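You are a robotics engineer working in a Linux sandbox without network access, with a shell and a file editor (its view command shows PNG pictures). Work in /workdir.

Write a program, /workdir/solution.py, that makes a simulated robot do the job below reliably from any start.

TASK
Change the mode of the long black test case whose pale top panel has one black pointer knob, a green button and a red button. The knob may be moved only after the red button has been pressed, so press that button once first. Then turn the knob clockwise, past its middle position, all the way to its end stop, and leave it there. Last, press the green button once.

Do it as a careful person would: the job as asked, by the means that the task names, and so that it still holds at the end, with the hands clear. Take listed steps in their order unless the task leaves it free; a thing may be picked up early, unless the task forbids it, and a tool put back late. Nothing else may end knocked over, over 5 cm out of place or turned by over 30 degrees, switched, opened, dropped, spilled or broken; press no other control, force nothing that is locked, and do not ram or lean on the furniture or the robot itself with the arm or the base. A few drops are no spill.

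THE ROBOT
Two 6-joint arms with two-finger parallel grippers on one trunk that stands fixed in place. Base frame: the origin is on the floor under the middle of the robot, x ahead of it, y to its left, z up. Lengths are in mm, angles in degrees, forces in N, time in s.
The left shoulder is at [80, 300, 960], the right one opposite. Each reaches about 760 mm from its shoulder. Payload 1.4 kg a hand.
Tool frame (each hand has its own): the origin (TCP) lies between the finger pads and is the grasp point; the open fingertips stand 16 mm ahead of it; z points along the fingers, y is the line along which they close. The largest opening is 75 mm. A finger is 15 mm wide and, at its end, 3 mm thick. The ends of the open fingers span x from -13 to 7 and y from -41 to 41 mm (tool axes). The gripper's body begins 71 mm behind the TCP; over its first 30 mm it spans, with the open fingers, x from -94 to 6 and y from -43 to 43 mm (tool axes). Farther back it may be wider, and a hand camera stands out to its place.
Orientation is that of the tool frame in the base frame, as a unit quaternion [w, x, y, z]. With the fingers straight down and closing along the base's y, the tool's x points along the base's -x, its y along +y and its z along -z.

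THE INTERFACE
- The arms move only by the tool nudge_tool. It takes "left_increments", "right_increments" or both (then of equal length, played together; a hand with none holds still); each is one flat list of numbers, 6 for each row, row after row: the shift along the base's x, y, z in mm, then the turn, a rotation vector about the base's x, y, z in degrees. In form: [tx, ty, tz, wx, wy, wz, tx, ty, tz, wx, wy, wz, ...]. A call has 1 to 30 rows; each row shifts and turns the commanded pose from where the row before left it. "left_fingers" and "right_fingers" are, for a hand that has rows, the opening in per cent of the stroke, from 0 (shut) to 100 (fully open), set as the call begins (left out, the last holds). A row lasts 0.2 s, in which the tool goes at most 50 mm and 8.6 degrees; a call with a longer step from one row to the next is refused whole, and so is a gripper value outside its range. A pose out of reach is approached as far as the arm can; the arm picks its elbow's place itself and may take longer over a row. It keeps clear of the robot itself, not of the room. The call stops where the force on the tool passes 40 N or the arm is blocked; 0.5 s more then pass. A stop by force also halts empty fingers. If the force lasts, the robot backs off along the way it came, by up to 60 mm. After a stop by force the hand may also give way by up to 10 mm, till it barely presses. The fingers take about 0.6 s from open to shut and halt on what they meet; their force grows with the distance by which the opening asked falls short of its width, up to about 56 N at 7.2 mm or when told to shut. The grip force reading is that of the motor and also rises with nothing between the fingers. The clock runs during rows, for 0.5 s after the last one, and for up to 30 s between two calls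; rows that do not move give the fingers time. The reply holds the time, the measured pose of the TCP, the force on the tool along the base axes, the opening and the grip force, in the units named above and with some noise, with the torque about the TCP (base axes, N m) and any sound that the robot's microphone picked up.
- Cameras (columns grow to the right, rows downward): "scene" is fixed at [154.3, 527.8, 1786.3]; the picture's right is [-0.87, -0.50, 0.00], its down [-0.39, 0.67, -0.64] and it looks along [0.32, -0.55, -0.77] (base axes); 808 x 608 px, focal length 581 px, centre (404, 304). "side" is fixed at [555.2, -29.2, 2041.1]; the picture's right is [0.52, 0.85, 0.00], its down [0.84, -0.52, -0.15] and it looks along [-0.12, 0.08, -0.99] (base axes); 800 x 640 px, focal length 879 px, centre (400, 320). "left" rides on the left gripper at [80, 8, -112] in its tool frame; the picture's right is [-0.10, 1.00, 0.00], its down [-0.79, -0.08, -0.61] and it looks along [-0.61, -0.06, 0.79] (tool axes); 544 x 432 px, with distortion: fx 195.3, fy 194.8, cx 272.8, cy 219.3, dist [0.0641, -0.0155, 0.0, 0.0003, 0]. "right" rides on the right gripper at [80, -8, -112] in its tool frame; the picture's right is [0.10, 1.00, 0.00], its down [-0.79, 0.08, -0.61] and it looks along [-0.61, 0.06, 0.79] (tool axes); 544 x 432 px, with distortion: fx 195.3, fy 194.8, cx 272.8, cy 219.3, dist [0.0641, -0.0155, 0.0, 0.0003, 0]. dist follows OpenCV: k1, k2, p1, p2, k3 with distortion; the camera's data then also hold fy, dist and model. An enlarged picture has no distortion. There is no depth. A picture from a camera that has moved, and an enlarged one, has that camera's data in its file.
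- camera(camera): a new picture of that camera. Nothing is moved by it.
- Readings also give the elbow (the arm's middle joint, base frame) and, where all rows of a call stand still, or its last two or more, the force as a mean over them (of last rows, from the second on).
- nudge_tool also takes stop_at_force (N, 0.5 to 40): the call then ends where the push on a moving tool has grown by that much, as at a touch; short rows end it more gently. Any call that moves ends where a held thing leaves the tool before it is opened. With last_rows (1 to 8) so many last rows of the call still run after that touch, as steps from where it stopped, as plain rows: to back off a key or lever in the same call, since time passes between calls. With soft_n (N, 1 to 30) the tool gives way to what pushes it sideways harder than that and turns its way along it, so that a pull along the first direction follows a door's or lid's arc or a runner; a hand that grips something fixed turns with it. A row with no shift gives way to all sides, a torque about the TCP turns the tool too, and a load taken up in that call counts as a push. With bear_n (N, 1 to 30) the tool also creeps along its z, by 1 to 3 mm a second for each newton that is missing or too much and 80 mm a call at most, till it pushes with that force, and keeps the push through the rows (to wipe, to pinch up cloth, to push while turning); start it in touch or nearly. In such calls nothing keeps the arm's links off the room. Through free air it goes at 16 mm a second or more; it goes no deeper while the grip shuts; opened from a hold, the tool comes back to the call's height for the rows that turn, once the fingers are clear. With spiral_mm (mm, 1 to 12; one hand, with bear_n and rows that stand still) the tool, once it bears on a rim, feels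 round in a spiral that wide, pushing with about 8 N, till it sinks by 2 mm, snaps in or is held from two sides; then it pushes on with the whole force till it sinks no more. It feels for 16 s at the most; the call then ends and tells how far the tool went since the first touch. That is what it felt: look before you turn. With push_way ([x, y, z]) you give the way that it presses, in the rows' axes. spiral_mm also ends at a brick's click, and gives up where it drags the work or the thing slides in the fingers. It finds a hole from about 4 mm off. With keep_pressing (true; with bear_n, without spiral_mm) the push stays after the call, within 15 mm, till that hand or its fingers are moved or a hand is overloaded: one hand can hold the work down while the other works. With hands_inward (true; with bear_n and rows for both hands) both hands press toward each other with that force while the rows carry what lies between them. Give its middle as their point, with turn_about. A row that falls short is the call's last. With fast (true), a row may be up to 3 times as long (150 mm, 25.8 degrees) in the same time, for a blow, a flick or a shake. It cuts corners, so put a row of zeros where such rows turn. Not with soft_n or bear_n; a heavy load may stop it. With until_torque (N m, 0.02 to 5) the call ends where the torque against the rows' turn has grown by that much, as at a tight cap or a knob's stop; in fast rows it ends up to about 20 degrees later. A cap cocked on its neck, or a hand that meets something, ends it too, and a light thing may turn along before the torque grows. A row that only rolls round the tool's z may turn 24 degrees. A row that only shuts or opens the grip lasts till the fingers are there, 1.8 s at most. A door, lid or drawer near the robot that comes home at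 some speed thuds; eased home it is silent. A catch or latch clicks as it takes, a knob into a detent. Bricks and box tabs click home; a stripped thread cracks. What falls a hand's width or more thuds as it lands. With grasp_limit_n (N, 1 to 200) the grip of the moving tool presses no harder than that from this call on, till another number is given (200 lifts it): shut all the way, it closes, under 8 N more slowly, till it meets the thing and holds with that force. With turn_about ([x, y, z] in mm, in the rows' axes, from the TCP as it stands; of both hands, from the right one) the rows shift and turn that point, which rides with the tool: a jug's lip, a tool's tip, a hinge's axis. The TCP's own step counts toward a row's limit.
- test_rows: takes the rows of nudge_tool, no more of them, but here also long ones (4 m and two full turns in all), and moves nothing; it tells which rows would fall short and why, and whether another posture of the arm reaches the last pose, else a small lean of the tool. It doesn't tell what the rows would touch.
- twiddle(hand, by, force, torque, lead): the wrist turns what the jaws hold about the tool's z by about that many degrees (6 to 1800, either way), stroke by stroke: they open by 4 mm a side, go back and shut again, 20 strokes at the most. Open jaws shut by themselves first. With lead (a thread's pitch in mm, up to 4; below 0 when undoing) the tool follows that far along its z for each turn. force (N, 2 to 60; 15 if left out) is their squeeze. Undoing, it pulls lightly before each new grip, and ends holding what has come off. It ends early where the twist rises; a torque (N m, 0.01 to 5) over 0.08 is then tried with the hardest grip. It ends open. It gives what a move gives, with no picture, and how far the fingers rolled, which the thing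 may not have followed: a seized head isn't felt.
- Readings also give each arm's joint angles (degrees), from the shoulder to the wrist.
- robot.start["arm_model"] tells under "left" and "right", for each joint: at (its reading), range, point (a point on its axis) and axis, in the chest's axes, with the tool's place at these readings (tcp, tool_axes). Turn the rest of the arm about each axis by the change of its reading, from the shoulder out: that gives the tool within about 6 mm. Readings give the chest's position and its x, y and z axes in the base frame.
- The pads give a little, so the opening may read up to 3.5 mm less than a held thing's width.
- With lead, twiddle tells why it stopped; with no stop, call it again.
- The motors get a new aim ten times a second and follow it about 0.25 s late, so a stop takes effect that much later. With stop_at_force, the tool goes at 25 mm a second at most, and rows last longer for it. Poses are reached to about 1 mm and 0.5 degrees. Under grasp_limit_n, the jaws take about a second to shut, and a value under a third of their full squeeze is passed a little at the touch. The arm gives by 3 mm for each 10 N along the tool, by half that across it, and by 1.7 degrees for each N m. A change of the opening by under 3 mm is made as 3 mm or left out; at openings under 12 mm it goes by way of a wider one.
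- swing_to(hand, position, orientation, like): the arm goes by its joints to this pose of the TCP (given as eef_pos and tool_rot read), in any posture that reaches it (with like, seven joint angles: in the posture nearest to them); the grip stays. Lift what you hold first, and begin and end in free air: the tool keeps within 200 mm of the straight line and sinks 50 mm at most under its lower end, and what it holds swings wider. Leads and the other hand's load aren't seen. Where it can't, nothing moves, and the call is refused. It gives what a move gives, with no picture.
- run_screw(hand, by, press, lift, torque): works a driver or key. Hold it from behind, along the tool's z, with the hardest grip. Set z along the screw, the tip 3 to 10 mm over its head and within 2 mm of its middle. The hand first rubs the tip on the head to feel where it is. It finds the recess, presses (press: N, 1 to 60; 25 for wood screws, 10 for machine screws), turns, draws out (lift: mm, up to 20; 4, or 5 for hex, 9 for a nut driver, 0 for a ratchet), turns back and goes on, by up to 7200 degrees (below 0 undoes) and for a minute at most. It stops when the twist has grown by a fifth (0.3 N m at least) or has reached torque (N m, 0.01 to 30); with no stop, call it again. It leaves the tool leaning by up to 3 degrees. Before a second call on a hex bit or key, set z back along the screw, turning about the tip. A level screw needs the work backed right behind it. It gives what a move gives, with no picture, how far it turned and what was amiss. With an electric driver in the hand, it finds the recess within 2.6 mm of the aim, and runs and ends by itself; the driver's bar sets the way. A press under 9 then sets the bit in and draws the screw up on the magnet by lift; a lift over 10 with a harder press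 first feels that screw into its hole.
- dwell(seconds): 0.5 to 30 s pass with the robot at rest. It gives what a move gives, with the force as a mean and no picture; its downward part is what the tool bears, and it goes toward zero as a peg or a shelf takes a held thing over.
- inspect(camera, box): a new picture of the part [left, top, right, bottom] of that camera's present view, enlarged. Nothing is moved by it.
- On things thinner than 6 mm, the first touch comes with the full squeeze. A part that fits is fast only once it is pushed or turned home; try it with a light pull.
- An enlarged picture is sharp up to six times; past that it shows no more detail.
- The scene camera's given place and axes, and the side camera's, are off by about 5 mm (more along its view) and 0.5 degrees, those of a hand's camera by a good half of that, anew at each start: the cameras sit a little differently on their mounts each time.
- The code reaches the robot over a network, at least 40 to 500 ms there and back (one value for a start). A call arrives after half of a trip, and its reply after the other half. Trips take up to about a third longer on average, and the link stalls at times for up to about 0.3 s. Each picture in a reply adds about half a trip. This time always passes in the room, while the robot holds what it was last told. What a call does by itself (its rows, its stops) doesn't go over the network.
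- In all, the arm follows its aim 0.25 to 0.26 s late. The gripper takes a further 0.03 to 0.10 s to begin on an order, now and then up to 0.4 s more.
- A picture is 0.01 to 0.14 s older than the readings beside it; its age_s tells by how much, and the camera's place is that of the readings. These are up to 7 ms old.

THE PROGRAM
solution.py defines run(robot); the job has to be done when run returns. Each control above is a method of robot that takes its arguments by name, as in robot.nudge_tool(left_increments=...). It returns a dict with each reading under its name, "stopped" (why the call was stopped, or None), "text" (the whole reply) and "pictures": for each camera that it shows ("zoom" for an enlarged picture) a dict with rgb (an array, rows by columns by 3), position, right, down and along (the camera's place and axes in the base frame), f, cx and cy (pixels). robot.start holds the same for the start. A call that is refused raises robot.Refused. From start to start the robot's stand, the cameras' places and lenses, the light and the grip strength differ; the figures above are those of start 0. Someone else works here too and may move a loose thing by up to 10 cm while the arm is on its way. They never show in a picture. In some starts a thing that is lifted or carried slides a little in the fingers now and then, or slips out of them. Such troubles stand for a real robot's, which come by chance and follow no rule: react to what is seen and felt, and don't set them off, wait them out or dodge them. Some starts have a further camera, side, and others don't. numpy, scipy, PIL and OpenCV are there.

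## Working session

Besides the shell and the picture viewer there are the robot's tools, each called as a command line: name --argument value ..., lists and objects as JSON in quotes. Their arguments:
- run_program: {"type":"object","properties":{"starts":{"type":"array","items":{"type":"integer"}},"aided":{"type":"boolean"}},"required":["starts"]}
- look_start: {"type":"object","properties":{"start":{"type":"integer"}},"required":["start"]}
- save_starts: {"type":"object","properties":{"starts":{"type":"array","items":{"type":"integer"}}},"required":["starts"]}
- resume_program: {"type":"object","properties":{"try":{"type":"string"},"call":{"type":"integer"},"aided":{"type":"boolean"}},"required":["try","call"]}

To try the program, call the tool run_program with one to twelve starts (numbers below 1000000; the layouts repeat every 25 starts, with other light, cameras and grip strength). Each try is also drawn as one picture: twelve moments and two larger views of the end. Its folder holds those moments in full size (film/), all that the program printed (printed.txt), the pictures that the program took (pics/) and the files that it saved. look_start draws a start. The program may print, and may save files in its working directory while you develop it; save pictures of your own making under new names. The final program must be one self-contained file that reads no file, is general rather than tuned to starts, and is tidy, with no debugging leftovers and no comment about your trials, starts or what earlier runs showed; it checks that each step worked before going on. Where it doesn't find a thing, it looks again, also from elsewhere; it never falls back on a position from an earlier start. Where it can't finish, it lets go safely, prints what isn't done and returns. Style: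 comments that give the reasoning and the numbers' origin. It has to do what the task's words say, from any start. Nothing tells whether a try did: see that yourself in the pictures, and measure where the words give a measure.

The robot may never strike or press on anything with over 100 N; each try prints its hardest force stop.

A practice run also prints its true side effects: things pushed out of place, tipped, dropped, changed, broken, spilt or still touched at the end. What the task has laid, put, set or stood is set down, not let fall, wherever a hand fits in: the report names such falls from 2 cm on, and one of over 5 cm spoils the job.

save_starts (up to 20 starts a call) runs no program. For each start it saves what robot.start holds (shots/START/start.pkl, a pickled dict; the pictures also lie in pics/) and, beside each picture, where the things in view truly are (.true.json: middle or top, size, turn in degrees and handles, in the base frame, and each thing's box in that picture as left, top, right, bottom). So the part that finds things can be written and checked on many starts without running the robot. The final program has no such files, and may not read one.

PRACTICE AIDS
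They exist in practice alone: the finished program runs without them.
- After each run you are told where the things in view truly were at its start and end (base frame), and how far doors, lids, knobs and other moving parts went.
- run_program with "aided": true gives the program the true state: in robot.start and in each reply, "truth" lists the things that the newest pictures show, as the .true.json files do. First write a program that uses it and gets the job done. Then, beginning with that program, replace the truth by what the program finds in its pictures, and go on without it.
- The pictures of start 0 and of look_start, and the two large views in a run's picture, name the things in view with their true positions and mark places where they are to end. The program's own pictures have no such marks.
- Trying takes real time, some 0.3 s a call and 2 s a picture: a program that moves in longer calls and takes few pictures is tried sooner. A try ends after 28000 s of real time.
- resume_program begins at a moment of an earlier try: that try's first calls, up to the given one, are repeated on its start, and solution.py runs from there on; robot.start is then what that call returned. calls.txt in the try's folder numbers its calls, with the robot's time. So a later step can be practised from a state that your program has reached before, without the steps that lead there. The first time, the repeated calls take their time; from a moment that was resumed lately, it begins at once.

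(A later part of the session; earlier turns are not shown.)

View /workdir/m1.png

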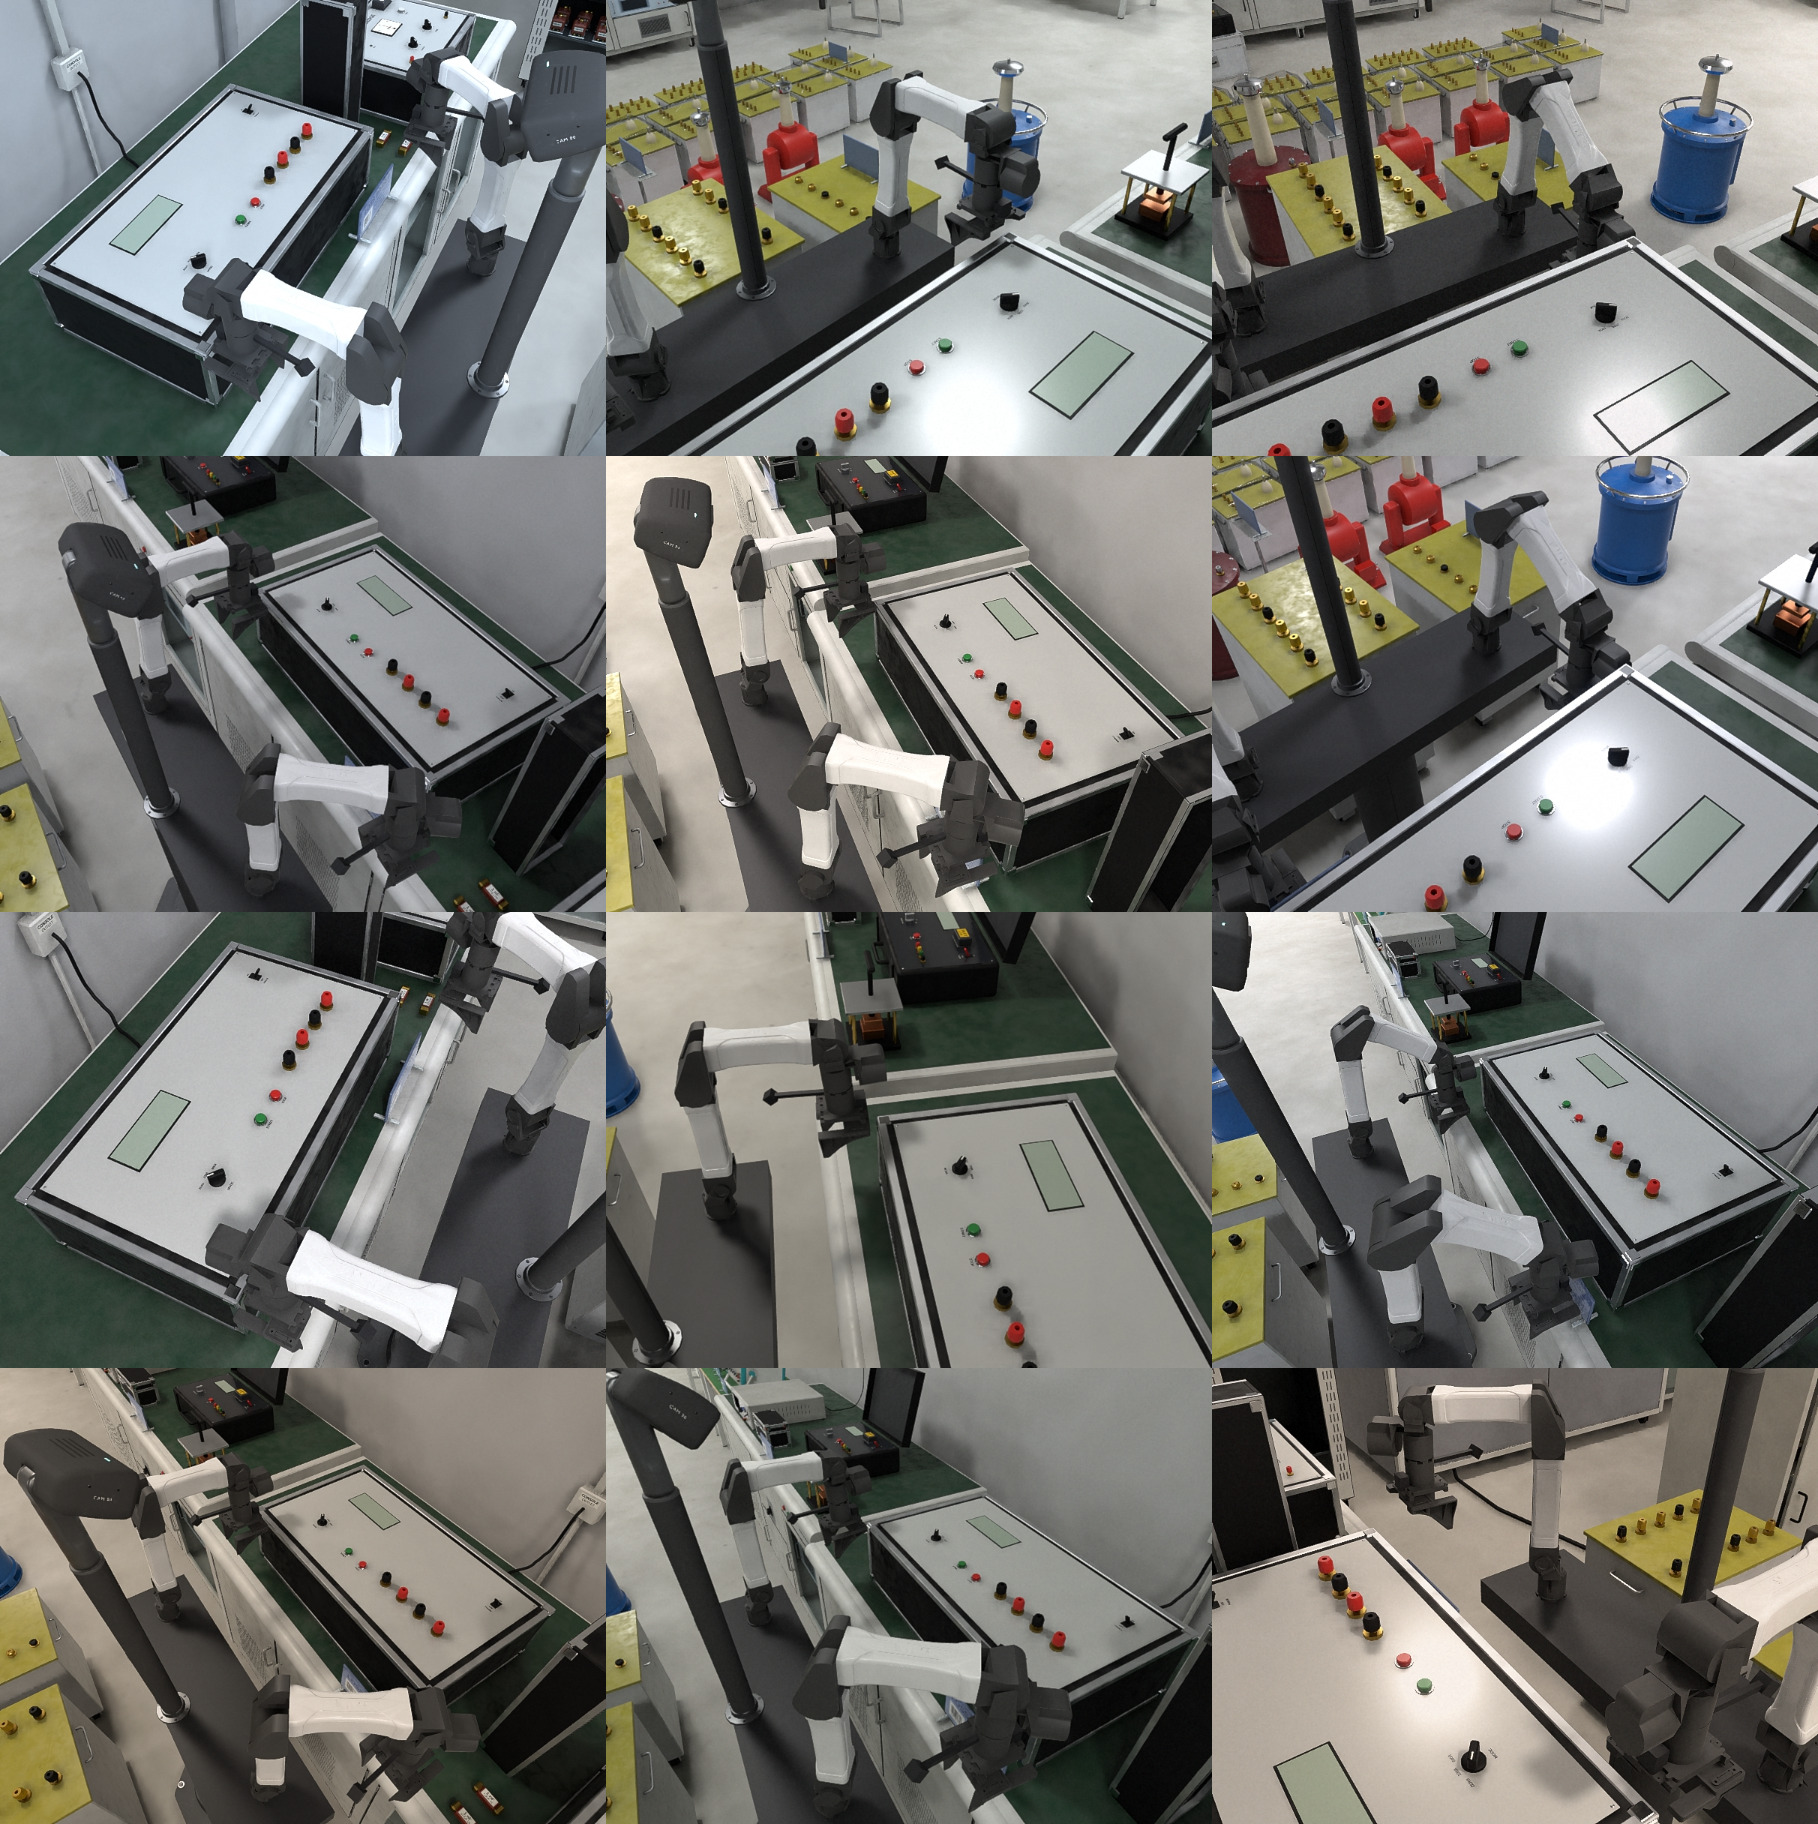

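```bash
cd /workdir; cat > kin.py <<'EOF'
import numpy as np, pickle
from scipy.spatial.transform import Rotation as Rot
class Arm:
    def __init__(s, start, hand):
        m=start['arm_model'][hand]
        s.idx=[i for i,a in enumerate(m['axis']) if np.linalg.norm(a)>.5]
        s.at=np.array(m['at'])[s.idx]; s.rng=np.array(m['range'])[s.idx]
        C=np.array(start['chest axes']).T; c=np.array(start['chest position'])
        s.ax=np.array([C@a/np.linalg.norm(a) for a in np.array(m['axis'])[s.idx]])
        s.pt=np.array([c+C@p for p in np.array(m['point'])[s.idx]])
        s.tcp=c+C@np.array(m['tcp']); s.R=Rot.from_matrix(C@np.array(m['tool_axes']).T).as_matrix()
    def fk(s,q):
        R=np.eye(3); t=np.zeros(3); A=[];P=[]
        for a,p,d in zip(s.ax,s.pt,np.radians(q-s.at)):
            A.append(R@a);P.append(R@p+t)
            K=np.array([[0,-a[2],a[1]],[a[2],0,-a[0]],[-a[1],a[0],0]])
            r=np.eye(3)+np.sin(d)*K+(1-np.cos(d))*K@K
            t=t+R@(p-r@p); R=R@r
        return R@s.tcp+t,R@s.R,np.array(A),np.array(P)
    def ik(s,p,R,q0,n=60):
        q=np.array(q0,float)
        for i in range(n):
            P,Q,A,O=s.fk(q)
            e=np.r_[p-P,200*Rot.from_matrix(R@Q.T).as_rotvec()]
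            if np.linalg.norm(e)<.05: break
            J=np.vstack([np.cross(A,P-O).T,200*A.T])
            dq=np.degrees(np.linalg.solve(J.T@J+30*np.eye(6),J.T@e))
            dq*=min(1,20/np.abs(dq).max())
            q=np.clip(q+dq,s.rng[:,0],s.rng[:,1])
        return q,np.linalg.norm(e)
R0=np.diag([-1.,1,-1])
def ori(az,tilt,roll=0):
    return Rot.from_euler('z',az,degrees=True).as_matrix()@Rot.from_euler('y',-tilt,degrees=True).as_matrix()@R0@Rot.from_euler('z',roll,degrees=True).as_matrix()
if __name__=='__main__':
    st=pickle.load(open('shots/1/start.pkl','rb'))
    a=Arm(st,'left')
    s0=pickle.load(open('shots/0/start.pkl','rb'))
    print(a.fk(np.array(s0['left_joint angles'])[a.idx])[:2], s0['left_eef_pos'])
    for K in [(590,120,1106),(540,170,1106)]:
      for roll in (0,180):
        print(K,'roll',roll)
        print('    ',' '.join('%4d'%az for az in range(-130,100,10)))
        for tilt in range(20,91,5):
            row=[]
            for az in range(-130,100,10):
                best=None
                for q0 in ([20,50,40,30,90,0],[20,50,40,30,90,100],[20,50,40,30,90,-100]):
                    q,e=a.ik(np.array(K,float),ori(az,tilt,roll),q0,30)
                    if e<1: best=q;break
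                row.append('%4d'%best[2] if best is not None else '   .')
            print('%4d'%tilt,' '.join(row))
EOF
python3 kin.py
python3 -c "
import pickle, json, cv2, numpy as np
ims=[]
for s,c in [(12,'scene'),(3,'scene'),(6,'scene'),(8,'scene'),(0,'side'),(7,'scene')]:
    d=pickle.load(open(f'shots/{s}/start.pkl','rb'))
    t=json.load(open(f'shots/{s}/pics/000_{c}.true.json'))['things']
    b=[x for x in t if 'dial' in x['name']][0]['box']; u,v=(b[0]+b[2])//2,(b[1]+b[3])//2
    ims.append(cv2.resize(d['pictures'][c]['rgb'][v-40:v+40,u-40:u+40,::-1],(480,480),interpolation=cv2.INTER_CUBIC))
cv2.imwrite('m2.png',np.vstack([np.hstack(ims[:3]),np.hstack(ims[3:])]))
"
```

```text
(array([307.78261033, 298.96107331, 884.36610382]), array([[-0.99993958,  0.00341887,  0.01044774],
       [ 0.00334579,  0.99996987, -0.00700447],
       [-0.01047137, -0.00696909, -0.99992089]])) [308.1, 299.3, 884.5]
(590, 120, 1106) roll 0
     -130 -120 -110 -100  -90  -80  -70  -60  -50  -40  -30  -20  -10    0   10   20   30   40   50   60   70   80   90
  20    .    .    .    .    .    .    .    .    .    .    .    .    .    .    .    .    .    .    .    .    .    .    .
  25    .    .    .    .    .    .    .    .    .    .    .    .    .    .    .    .    .    .    .    .    .    .    .
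  30    .    .    .    .    .    .    .    .    .    .    .    .    .    .    .    .    .    .    .    .    .    .    .
  35    .    .    .    .    .    .    .    .    .    .    .    .    .    .    .    .    .    .    .    .    .    .    .
  40    .    .    .    .    .    .    .    .    .    .    .    .    .    .    .    .    .    .    .    .    .    .    .
  45    .    .    .    .    .    .    .    .    .    .    .    .    .    .    .    .    .    .    .    .    .    .    .
  50    .    .    .    .    .    .    .    .    .    .   28   32   30   13    .    .    .    .    .    .    .    .    .
  55    .    .    .    .    .    .    .    .   29   43   49   51   50   45   34    .    .    .    .    .    .    .    .
  60    .    .    .    .    .    .    .   30   49   58   62   64   63   59   51   36    .    .    .    .    .    .    .
  65    .    .    .    .    .    .    .   48   61   68   72   74   73   70   63   52   28    .    .    .    .    .    .
  70    .    .    .    .    .    .   41   60   71   77   81   82   81   78   73   63   47    .    .    .    .    .    .
  75    .    .    .    .    .    .   55   70   79   85   88   90   89   86   81   73   60   30    .    .    .    .    .
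  80    .    .    .    .    .   41   66   78   86   92   95   96   95   93   88   81   70   51    .    .    .    .    .
  85    .    .    .    .    .   60   75   85   92   97  100  102  101   98   94   87   78   65    .    .    .    .    .
  90    .    .    .    .    .   72   83   91   98  102  105  106  106  103   99   93   85   75   62    .    .    .    .
(590, 120, 1106) roll 180
     -130 -120 -110 -100  -90  -80  -70  -60  -50  -40  -30  -20  -10    0   10   20   30   40   50   60   70   80   90
  20    .    .    .    .    .    .    .    .    .    .    .    .    .    .    .    .    .    .    .    .    .    .    .
  25    .    .    .    .    .    .    .    .    .    .    .    .    .    .    .    .    .    .    .    .    .    .    .
  30    .    .    .    .    .    .    .    .    .    .    .    .    .    .    .    .    .    .    .    .    .    .    .
  35    .    .    .    .    .    .    .    .    .    .    .    .    .    .    .    .    .    .    .    .    .    .    .
  40    .    .    .    .    .    .    .    .    .    .    .    .    .    .    .    .    .    .    .    .    .    .    .
  45    .    .    .    .    .    .    .    .    .    .    .    .    .    .    .    .    .    .    .    .    .    .    .
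  50    .    .    .    .    .    .    .    .    .    .    .    .    .    .    .    .    .    .    .    .    .    .    .
  55    .    .    .    .    .    .    .    .    .    .    .    .    .    .    .    .    .    .    .    .    .    .    .
  60    .    .    .    .    .    .    .    .    .    .    .    .    .    .    .    .    .   22    .    .    .    .    .
  65    .    .    .    .    .    2    .    .    .    .    .    .    .    .    .    .    .    .    .    .    .    .    .
  70    .    .    .    .    .    .    .    .    .    .    .    .    .    .    .    .    .    .    .    .    .    .    .
  75    .    .    .    .    .    .    .    .    .    .    .    .    .    .    .    .    .    .    .    .    .    .    .
  80    .    .    .    .    .    .    .    .    .    .    .    .    .    .    .    .    .    .    .    .    .    .    .
  85    .    .    .    .    .    .    .    .    .    .    .    .    .    .    .    .    .    .    .    .    .    .    .
  90    .    .    .    .    .    .    .    .    .    .    .    .    .    .    .    .    .    .    .    .    .    .    .
(540, 170, 1106) roll 0
     -130 -120 -110 -100  -90  -80  -70  -60  -50  -40  -30  -20  -10    0   10   20   30   40   50   60   70   80   90
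  20    .    .    .    .    .    .    .    .    .    .    .    .    .    .    .    .    .    .    .    .    .    .    .
  25    .    .    .    .    .    .    .    .    .    .    .    .    .    .    .    .    .    .    .    .    .    .    .
  30    .    .    .    .    .    .    .    .    .    .    .    .    .    .    .    .    .    .    .    .    .    .    .
  35    .    .    .    .    .    .    .    .    .    .    .    .    .    .    .    .    .    .    .    .    .    .    .
  40    .    .    .    .    .    .    .    .    .   17   32   36   36   32   14    .    .    .    .    .    .    .    .
  45    .    .    .    .    .    .    .    .   33   45   51   53   53   50   44   33    .    .    .    .    .    .    .
  50    .    .    .    .    .    .    .   34   50   58   63   65   65   63   58   49   33    .    .    .    .    .    .
  55    .    .    .    .    .    .   17   49   61   69   73   75   75   73   68   61   49    .    .    .    .    .    .
  60    .    .    .    .    .    .   41   60   71   78   82   84   84   82   77   70   60   40    .    .    .    .    .
  65    .    .    .    .    .    .   53   69   79   86   90   91   91   89   85   79   69   52    .    .    .    .    .
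  70    .    .    .    .    .   26   63   78   87   93   97   99   98   97   93   87   77   62   23    .    .    .    .
  75    .    .    .    .    .   43   72   86   94  100  103  105  105  103  100   94   85   72   41    .    .    .    .
  80    .    .    .    .    .   56   81   93  101  106  109  111  111  109  106  100   93   81   55    .    .    .    .
  85    .    .    .    .    .   71   90  100  106  111  115  116  116  115  111  106  100   90   70    .    .    .    .
  90    .    .    .    .    .   90   98  106  112  116  119  121  121  119  116  111  105   98   89    .    .    .    .
(540, 170, 1106) roll 180
     -130 -120 -110 -100  -90  -80  -70  -60  -50  -40  -30  -20  -10    0   10   20   30   40   50   60   70   80   90
  20    .    .    .    .    .    .    .    .    .    .    .    .    .    .    .    .    .    .    .    .    .    .    .
  25    .    .    .    .    .    .    .    .    .    .    .    .    .    .    .    .    .    .    .    .    .    .    .
  30    .    .    .    .    .    .    .    .    .    .    .    .    .    .    .    .    .    .    .    .    .    .    .
  35    .    .    .    .    .    .    .    .    .    .    .    .    .    .    .    .    .    .    .    .    .    .    .
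  40    .    .    .    .    .    .   39    .    .    .    .    .    .    .    .    .    .   38    .    .    .    .    .
  45    .    .    .    .    .    .   49    .    .    .    .    .    .    .    .    .    .   48    .    .    .    .    .
  50    .    .    .    .    .    .   57    .    .    .    .    .    .    .    .    .    .   57    .    .    .    .    .
  55    .    .    .    .    .    .   64    .    .    .    .    .    .    .    .    .    .   64    .    .    .    .    .
  60    .    .    .    .    .   45    .    .    .    .    .    .    .    .    .    .    .    .   44    .    .    .    .
  65    .    .    .    .    .   52    .    .    .    .    .    .    .    .    .    .    .    .   52    .    .    .    .
  70    .    .    .    .    .   59    .    .    .    .    .    .    .    .    .    .    .    .   58    .    .    .    .
  75    .    .    .    .    .   66    .    .    .    .    .    .    .    .    .    .    .    .   65    .    .    .    .
  80    .    .    .    .    .   74    .    .    .    .    .    .    .    .    .    .    .    .   73    .    .    .    .
  85    .    .    .    .    .    .    .    .    .    .    .    .    .    .    .    .    .    .    .    .    .    .    .
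  90    .    .    .    .    .    .    .    .    .    .    .    .    .    .    .    .    .    .    .    .    .    .    .
```

View /workdir/m2.png

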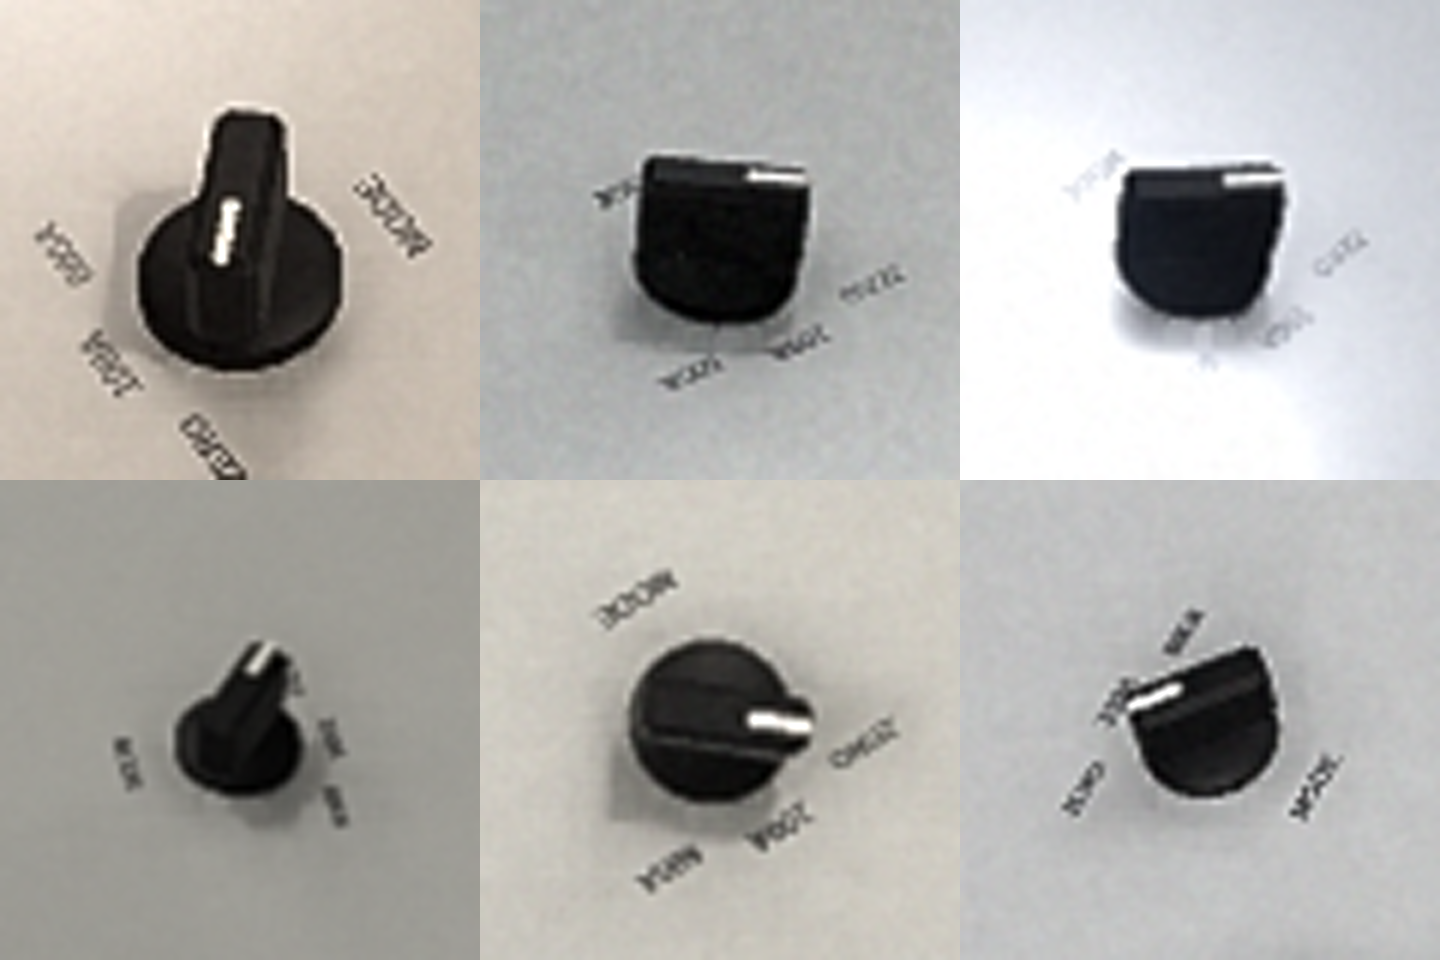

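```bash
cd /workdir; cat > lib.py <<'EOF'
import numpy as np, pickle, cv2
from scipy.spatial.transform import Rotation as Rot
R0=np.diag([-1.,1,-1])
def ori(az,tilt,roll=0):
    return Rot.from_euler('z',az,degrees=True).as_matrix()@Rot.from_euler('y',-tilt,degrees=True).as_matrix()@R0@Rot.from_euler('z',roll,degrees=True).as_matrix()
class Arm:
    def __init__(s, start, hand):
        m=start['arm_model'][hand]
        s.idx=[i for i,a in enumerate(m['axis']) if np.linalg.norm(a)>.5]
        s.at=np.array(m['at'])[s.idx]; s.rng=np.array(m['range'])[s.idx]
        C=np.array(start['chest axes']).T; c=np.array(start['chest position'])
        s.ax=np.array([C@a/np.linalg.norm(a) for a in np.array(m['axis'])[s.idx]])
        s.pt=np.array([c+C@p for p in np.array(m['point'])[s.idx]])
        s.tcp=c+C@np.array(m['tcp']); s.R=Rot.from_matrix(C@np.array(m['tool_axes']).T).as_matrix()
    def fk(s,q):
        R=np.eye(3); t=np.zeros(3); A=[];P=[]
        for a,p,d in zip(s.ax,s.pt,np.radians(q-s.at)):
            A.append(R@a);P.append(R@p+t)
            K=np.array([[0,-a[2],a[1]],[a[2],0,-a[0]],[-a[1],a[0],0]])
            r=np.eye(3)+np.sin(d)*K+(1-np.cos(d))*K@K
            t=t+R@(p-r@p); R=R@r
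        return R@s.tcp+t,R@s.R,np.array(A),np.array(P)
    def ik(s,p,R,q0,n=60):
        q=np.array(q0,float)
        for i in range(n):
            P,Q,A,O=s.fk(q)
            e=np.r_[p-P,200*Rot.from_matrix(R@Q.T).as_rotvec()]
            if np.linalg.norm(e)<.05: break
            J=np.vstack([np.cross(A,P-O).T,200*A.T])
            dq=np.degrees(np.linalg.solve(J.T@J+30*np.eye(6),J.T@e))
            dq*=min(1,20/np.abs(dq).max())
            q=np.clip(q+dq,s.rng[:,0],s.rng[:,1])
        return q,np.linalg.norm(e)
def quat(q): return Rot.from_quat([q[1],q[2],q[3],q[0]]).as_matrix()
class Bot:
    def __init__(s,robot):
        s.r=robot; s.last=robot.start; s.log=[]
        s.arm={h:Arm(robot.start,h) for h in('left','right')} if 'arm_model' in robot.start else None
    def pose(s,h): return np.array(s.last[h+'_eef_pos']),quat(s.last[h+'_tool_rot'])
    def q(s,h): return np.array(s.last[h+'_joint angles'])[[0,1,3,4,5,6]]
    def nudge(s,h,rows,fingers=None,**kw):
        a={h+'_increments':[float(x) for x in np.ravel(rows)]}
        if fingers is not None: a[h+'_fingers']=fingers
        s.last=s.r.nudge_tool(**a,**kw); s.show(h); return s.last
    def show(s,h):
        l=s.last
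        print(l['time_s'],h,l[h+'_eef_pos'],'F',l[h+'_force'],'T',l[h+'_ft_torque'],'w',l[h+'_grip_width'],'q',l[h+'_joint angles'],l['stopped'],[x for x in l['text'].split('\n') if not x.startswith(('left_','right_','chest','time'))],list(l.get('pictures',{})))
    def go(s,h,p,R=None,step=35,turn=7,**kw):
        P,Q=s.pose(h); R=Q if R is None else R
        d=np.array(p)-P; w=np.degrees(Rot.from_matrix(R@Q.T).as_rotvec())
        n=int(max(1,np.ceil(np.linalg.norm(d)/step),np.ceil(np.linalg.norm(w)/turn)))
        s.nudge(h,[np.r_[d,w]/n]*n,**kw)
        P,Q=s.pose(h); print('   err',np.round(P-p,1),np.round(np.degrees(Rot.from_matrix(R@Q.T).as_rotvec()),1))
    def goq(s,h,q1,**kw):
        a=s.arm[h]; q0=s.q(h); n=int(min(30,max(2,np.ceil(np.abs(q1-q0).sum()/6))))
        ps=[a.fk(q0+(q1-q0)*t) for t in np.linspace(0,1,n+1)]
        s.nudge(h,[np.r_[b[0]-c[0],np.degrees(Rot.from_matrix(b[1]@c[1].T).as_rotvec())] for c,b in zip(ps,ps[1:])],**kw)
    def shot(s,name,cam,box=None):
        r=s.r.camera(camera=cam) if box is None else s.r.inspect(camera=cam,box=[int(b) for b in box])
        pic=r['pictures'][cam if box is None else 'zoom']
        cv2.imwrite(name+'.png',pic['rgb'][:,:,::-1])
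        pickle.dump(dict(pic=pic,read={k:v for k,v in r.items() if k!='pictures'},last={k:v for k,v in s.last.items() if k!='pictures'}),open(name+'.pkl','wb'))
        return pic
def project(pic,P):
    d=np.array(P,float)-pic['position']; z=d@pic['along']; x=d@pic['right']/z; y=d@pic['down']/z
    if 'dist' in pic:
        k1,k2,p1,p2,k3=pic['dist']; r2=x*x+y*y; g=1+k1*r2+k2*r2**2+k3*r2**3
        x,y=x*g+2*p1*x*y+p2*(r2+2*x*x),y*g+p1*(r2+2*y*y)+2*p2*x*y
    return np.stack([pic['cx']+pic['f']*x,pic['cy']+pic.get('fy',pic['f'])*y],-1)
EOF
python3 - <<'EOF'
import sys; sys.path.insert(0,'/workdir')
from lib import *
st=pickle.load(open('/workdir/shots/12/start.pkl','rb'))
a=Arm(st,'left'); cam=st['pictures']['scene']
for P in [(450,200,1250),(500,250,1250),(500,150,1280)]:
  P=np.array(P,float); v=cam['position']-P; v/=np.linalg.norm(v); print(P,project(cam,P))
  for axis,sg in [(0,1),(0,-1),(1,1),(1,-1)]:
    ok=[]
    for ang in range(0,360,15):
        u=np.cross(v,[0,0,1]);u/=np.linalg.norm(u); w=np.cross(v,u)
        z=np.cos(np.radians(ang))*u+np.sin(np.radians(ang))*w
        R=np.c_[sg*v,np.cross(z,sg*v),z] if axis==0 else np.c_[np.cross(sg*v,z),sg*v,z]
        for q0 in ([20,20,80,30,90,0],[20,20,80,30,90,100],[20,20,80,30,90,-100]):
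            q,e=a.ik(P,R,q0)
            if e<1: ok.append((ang,q.round().tolist()));break
    print(axis,sg,ok)
EOF
```

```text
[ 450.  200. 1250.] [466.54042049 363.68233779]
0 1 [(330, [-1.0, -2.0, 133.0, -82.0, 36.0, -99.0]), (345, [0.0, -17.0, 131.0, -41.0, 42.0, -118.0])]
0 -1 [(0, [-7.0, -12.0, 102.0, -0.0, 44.0, 50.0]), (15, [-2.0, -11.0, 89.0, 25.0, 59.0, 42.0]), (30, [5.0, -5.0, 73.0, 46.0, 76.0, 40.0]), (45, [12.0, 6.0, 50.0, 67.0, 94.0, 43.0]), (330, [-10.0, 7.0, 112.0, -80.0, 30.0, 93.0]), (345, [-9.0, -7.0, 111.0, -36.0, 33.0, 67.0])]
1 1 [(0, [4.0, -20.0, 106.0, 4.0, 54.0, -40.0]), (15, [11.0, -16.0, 92.0, 26.0, 71.0, -45.0]), (30, [18.0, -7.0, 74.0, 45.0, 89.0, -44.0]), (45, [24.0, 7.0, 50.0, 67.0, 104.0, -40.0]), (330, [-6.0, -8.0, 125.0, -73.0, 32.0, -3.0]), (345, [-2.0, -18.0, 119.0, -28.0, 39.0, -27.0])]
1 -1 []
[ 500.  250. 1250.] [454.28054077 425.6266939 ]
0 1 [(345, [-9.0, -4.0, 121.0, -48.0, 33.0, -118.0])]
0 -1 [(0, [-13.0, 0.0, 91.0, -1.0, 37.0, 46.0]), (15, [-9.0, -0.0, 79.0, 24.0, 53.0, 37.0]), (30, [-4.0, 4.0, 65.0, 44.0, 71.0, 34.0]), (45, [3.0, 14.0, 42.0, 64.0, 89.0, 35.0]), (330, [-16.0, 21.0, 94.0, -85.0, 25.0, 99.0]), (345, [-16.0, 6.0, 98.0, -39.0, 27.0, 67.0])]
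1 1 [(0, [-6.0, -10.0, 99.0, 0.0, 45.0, -44.0]), (15, [0.0, -8.0, 87.0, 23.0, 62.0, -51.0]), (30, [8.0, -1.0, 71.0, 41.0, 81.0, -52.0]), (45, [14.0, 11.0, 48.0, 61.0, 98.0, -49.0]), (330, [-13.0, 7.0, 111.0, -84.0, 26.0, 4.0]), (345, [-11.0, -6.0, 110.0, -35.0, 31.0, -27.0])]
1 -1 []
[ 500.  150. 1280.] [378.37379259 323.45033171]
0 1 [(330, [11.0, 1.0, 119.0, -61.0, 53.0, -112.0])]
0 -1 [(0, [6.0, -3.0, 87.0, 5.0, 64.0, 53.0]), (15, [10.0, 2.0, 70.0, 30.0, 78.0, 49.0]), (30, [16.0, 14.0, 42.0, 57.0, 92.0, 50.0]), (315, [-0.0, 20.0, 97.0, -84.0, 42.0, 92.0]), (330, [0.0, 7.0, 102.0, -54.0, 44.0, 75.0]), (345, [2.0, -1.0, 98.0, -22.0, 52.0, 61.0])]
1 1 [(0, [16.0, -7.0, 89.0, 8.0, 74.0, -37.0]), (15, [22.0, 1.0, 69.0, 32.0, 89.0, -38.0]), (30, [26.0, 19.0, 33.0, 62.0, 102.0, -36.0]), (315, [4.0, 8.0, 112.0, -82.0, 45.0, -4.0]), (330, [7.0, -4.0, 112.0, -49.0, 50.0, -20.0]), (345, [11.0, -9.0, 103.0, -18.0, 61.0, -31.0])]
1 -1 []
```

```bash
cd /workdir; cat > body.py <<'EOF'

def run(robot):
    b=Bot(robot); h='left'
    P,R=b.pose(h)
    b.go(h,P+[0,0,40],ori(0,20))
    b.go(h,[330,300,1230],ori(0,50))
    b.shot('look_left','left')
    cam=robot.start['pictures']['scene']
    P=np.array([450.,200,1250]); v=cam['position']-P; v/=np.linalg.norm(v)
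    for name,axis,sg,ang,q0 in [('y',1,1,15,[11,-16,92,26,71,-45]),('xm',0,-1,15,[-2,-11,89,25,59,42]),('xp',0,1,330,[-1,-2,133,-82,36,-99])][:2]:
        u=np.cross(v,[0,0,1]);u/=np.linalg.norm(u); w=np.cross(v,u)
        z=np.cos(np.radians(ang))*u+np.sin(np.radians(ang))*w
        R=np.c_[sg*v,np.cross(z,sg*v),z] if axis==0 else np.c_[np.cross(sg*v,z),sg*v,z]
        q,e=b.arm[h].ik(P,R,q0)
        b.goq(h,q,fingers=0)
        b.go(h,P,R)
        c=project(cam,P-R[:,2]*80); b.shot('g_'+name,'scene',[c[0]-200,c[1]-150,c[0]+200,c[1]+150])
        c=project(cam,P-R[:,2]*15); b.shot('t_'+name,'scene',[c[0]-80,c[1]-60,c[0]+80,c[1]+60])
        b.shot('h_'+name,'left')
        b.shot('hz_'+name,'left',[272-45,205-36,272+45,205+36])
    b.nudge(h,[[0]*6]*4,fingers=50)
    c=project(cam,P-R[:,2]*80); b.shot('g_open','scene',[c[0]-200,c[1]-150,c[0]+200,c[1]+150])
    K=np.array([540,170,1101.]); c=project(cam,K); b.shot('knob','scene',[c[0]-50,c[1]-40,c[0]+50,c[1]+40])
    K=np.array([530,0,1101.]); c=project(cam,K); b.shot('btn','scene',[c[0]-60,c[1]-45,c[0]+60,c[1]+45])
EOF
cat lib.py body.py > solution.py
```

```text
(no output)
```

run_program --starts '[12]' --aided true

```text
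start 12: the program ran to its end; ended at 23 s after 19 calls; force stops 0; side effects: none; picture: runs/002_start12/film.png
truly, at the start (base frame, mm): loop injection set stop button middle [530.0, -30.0, 1097.0], slid to -0.0 (shut 0.0, open 3.0); loop injection set mode dial middle [540.0, 170.0, 1101.0], turned to 0.0 degrees (shut 0.0, open 100.0); loop injection set start button middle [530.0, 30.0, 1097.0], slid to -0.0 (shut 0.0, open 3.0); data card stand middle [350.0, -300.0, 944.0], turned -90.0 degrees; mica test capacitor middle [380.0, -600.0, 901.0], turned -90.0 degrees; flight case lid middle [600.0, -550.0, 1110.0], turned -180.0 degrees
truly, at the end (base frame, mm): loop injection set stop button middle [530.0, -30.0, 1097.0], slid to -0.0 (shut 0.0, open 3.0); loop injection set mode dial middle [540.0, 170.0, 1101.0], turned to 0.0 degrees (shut 0.0, open 100.0); loop injection set start button middle [530.0, 30.0, 1097.0], slid to -0.0 (shut 0.0, open 3.0); data card stand middle [350.0, -300.0, 944.0], turned -90.0 degrees; mica test capacitor middle [380.0, -600.0, 901.0], turned -90.0 degrees; flight case lid middle [600.0, -550.0, 1110.0], turned -180.0 degrees; loop injection set middle [620.0, -30.0, 1007.0], turned -90.0 degrees
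truly, parts that move: loop injection set stop button slides from 0 (shut) to 3 (open) mm: -0 at the start, -0 to -0 on the way, -0 at the end; loop injection set mode dial turns from 0 (shut) to 100 (open) degrees: 0 at the start, 0 to 0 on the way, 0 at the end; loop injection set start button slides from 0 (shut) to 3 (open) mm: -0 at the start, -0 to -0 on the way, -0 at the end
1.3 left [306.1, 299.2, 1073.6] F [2.8, -1.0, 3.1] T [0.04, 0.07, -0.05] w 75.0 q [0.2, -10.3, 0.0, 91.9, 78.7, 90.0, -0.1] None ["left joints allow a turn about the tool's z of: [120.0, -120.0]"] []
   err [ 0.4 -0.5  0.8] [ 0.1 -0.3  0.4]
3.0 left [329.5, 301.6, 1227.0] F [-2.2, -2.9, -7.1] T [0.03, -0.05, 0.06] w 75.0 q [-0.4, -13.2, 0.0, 64.9, 78.6, 89.9, 0.1] None ["left joints allow a turn about the tool's z of: [120.0, -120.0]"] []
   err [-0.5  1.6 -3. ] [ 0.1 -0.3 -0.3]
9.5 left [450.0, 201.2, 1252.2] F [0.3, 0.6, 0.8] T [0.0, 0.05, 0.0] w 0.0 q [10.6, -15.4, 0.0, 91.1, 26.4, 70.9, -44.1] None ["left joints allow a turn about the tool's z of: [70.0, -160.0]"] []
10.5 left [449.8, 199.3, 1251.6] F [1.9, -0.4, 3.8] T [0.02, 0.12, 0.0] w 0.0 q [10.7, -15.4, 0.0, 91.2, 26.4, 70.6, -44.9] None ["left joints allow a turn about the tool's z of: [70.0, -160.0]"] []
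   err [-0.2 -0.7  1.6] [0.1 0.  0.5]
16.8 left [448.0, 196.6, 1246.4] F [-1.2, -1.1, -1.6] T [0.05, -0.04, 0.02] w 0.0 q [-0.6, -11.5, 0.0, 90.2, 24.6, 60.4, 41.2] None ["left joints allow a turn about the tool's z of: [160.0, -70.0]"] []
17.8 left [449.4, 199.7, 1251.2] F [-2.9, -2.0, -4.3] T [0.06, -0.07, 0.04] w 0.0 q [-1.5, -10.9, 0.0, 89.2, 24.7, 59.2, 42.4] None ["left joints allow a turn about the tool's z of: [160.0, -70.0]"] []
   err [-0.6 -0.3  1.2] [ 0.3  0.3 -0.2]
22.2 left [449.3, 198.8, 1251.1] F [0.5, 0.4, 0.1] T [-0.03, 0.05, 0.02] w 38.0 q [-1.4, -11.0, 0.0, 89.2, 24.7, 59.2, 42.4] None ["left joints allow a turn about the tool's z of: [160.0, -70.0]"] []
```

```bash
cd /workdir/runs/002_start12; ls . pics; cat calls.txt | cut -c1-200; python3 -c "
import cv2,numpy as np
for n in ['g_y','g_xm','t_y','t_xm','g_open','knob','btn','hz_y','h_y','look_left']: print(n,cv2.imread(n+'.png').shape)
f=lambda n:cv2.resize(cv2.imread(n+'.png'),(800,600))
cv2.imwrite('/workdir/m1.png',np.vstack([np.hstack([f('g_y'),f('g_xm')]),np.hstack([f('t_y'),f('t_xm')])]))
cv2.imwrite('/workdir/m2.png',np.vstack([np.hstack([f('g_open'),f('knob')]),np.hstack([f('btn'),f('look_left')])]))
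"
```

```text
.:
btn.pkl
btn.png
calls.txt
film
film.png
g_open.pkl
g_open.png
g_xm.pkl
g_xm.png
g_y.pkl
g_y.png
h_xm.pkl
h_xm.png
h_y.pkl
h_y.png
hz_xm.pkl
hz_xm.png
hz_y.pkl
hz_y.png
knob.pkl
knob.png
look_left.pkl
look_left.png
pics
printed.txt
solution.py
t_xm.pkl
t_xm.png
t_y.pkl
t_y.png

pics:
000_left.json
000_left.png
000_right.json
000_right.png
000_scene.json
000_scene.png
000_side.json
000_side.png
003_left.json
003_left.png
007_zoom.json
007_zoom.png
008_zoom.json
008_zoom.png
009_left.json
009_left.png
010_zoom.json
010_zoom.png
014_zoom.json
014_zoom.png
015_zoom.json
015_zoom.png
016_left.json
016_left.png
017_zoom.json
017_zoom.png
020_zoom.json
020_zoom.png
021_zoom.json
021_zoom.png
022_zoom.json
022_zoom.png
1 1.3 s nudge_tool
2 3.0 s nudge_tool
3 3.2 s camera
4 9.5 s nudge_tool
5 10.5 s nudge_tool
6 10.8 s inspect
7 11.2 s inspect
8 11.5 s camera
9 11.9 s inspect
10 16.8 s nudge_tool
11 17.8 s nudge_tool
12 18.0 s inspect
13 18.4 s inspect
14 18.9 s camera
15 19.2 s inspect
16 22.2 s nudge_tool
17 22.4 s inspect
18 22.8 s inspect
19 23.1 s inspect
g_y (608, 808, 3)
g_xm (608, 808, 3)
t_y (608, 808, 3)
t_xm (608, 808, 3)
g_open (608, 808, 3)
knob (608, 808, 3)
btn (608, 808, 3)
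hz_y (435, 544, 3)
h_y (432, 544, 3)
look_left (432, 544, 3)
```

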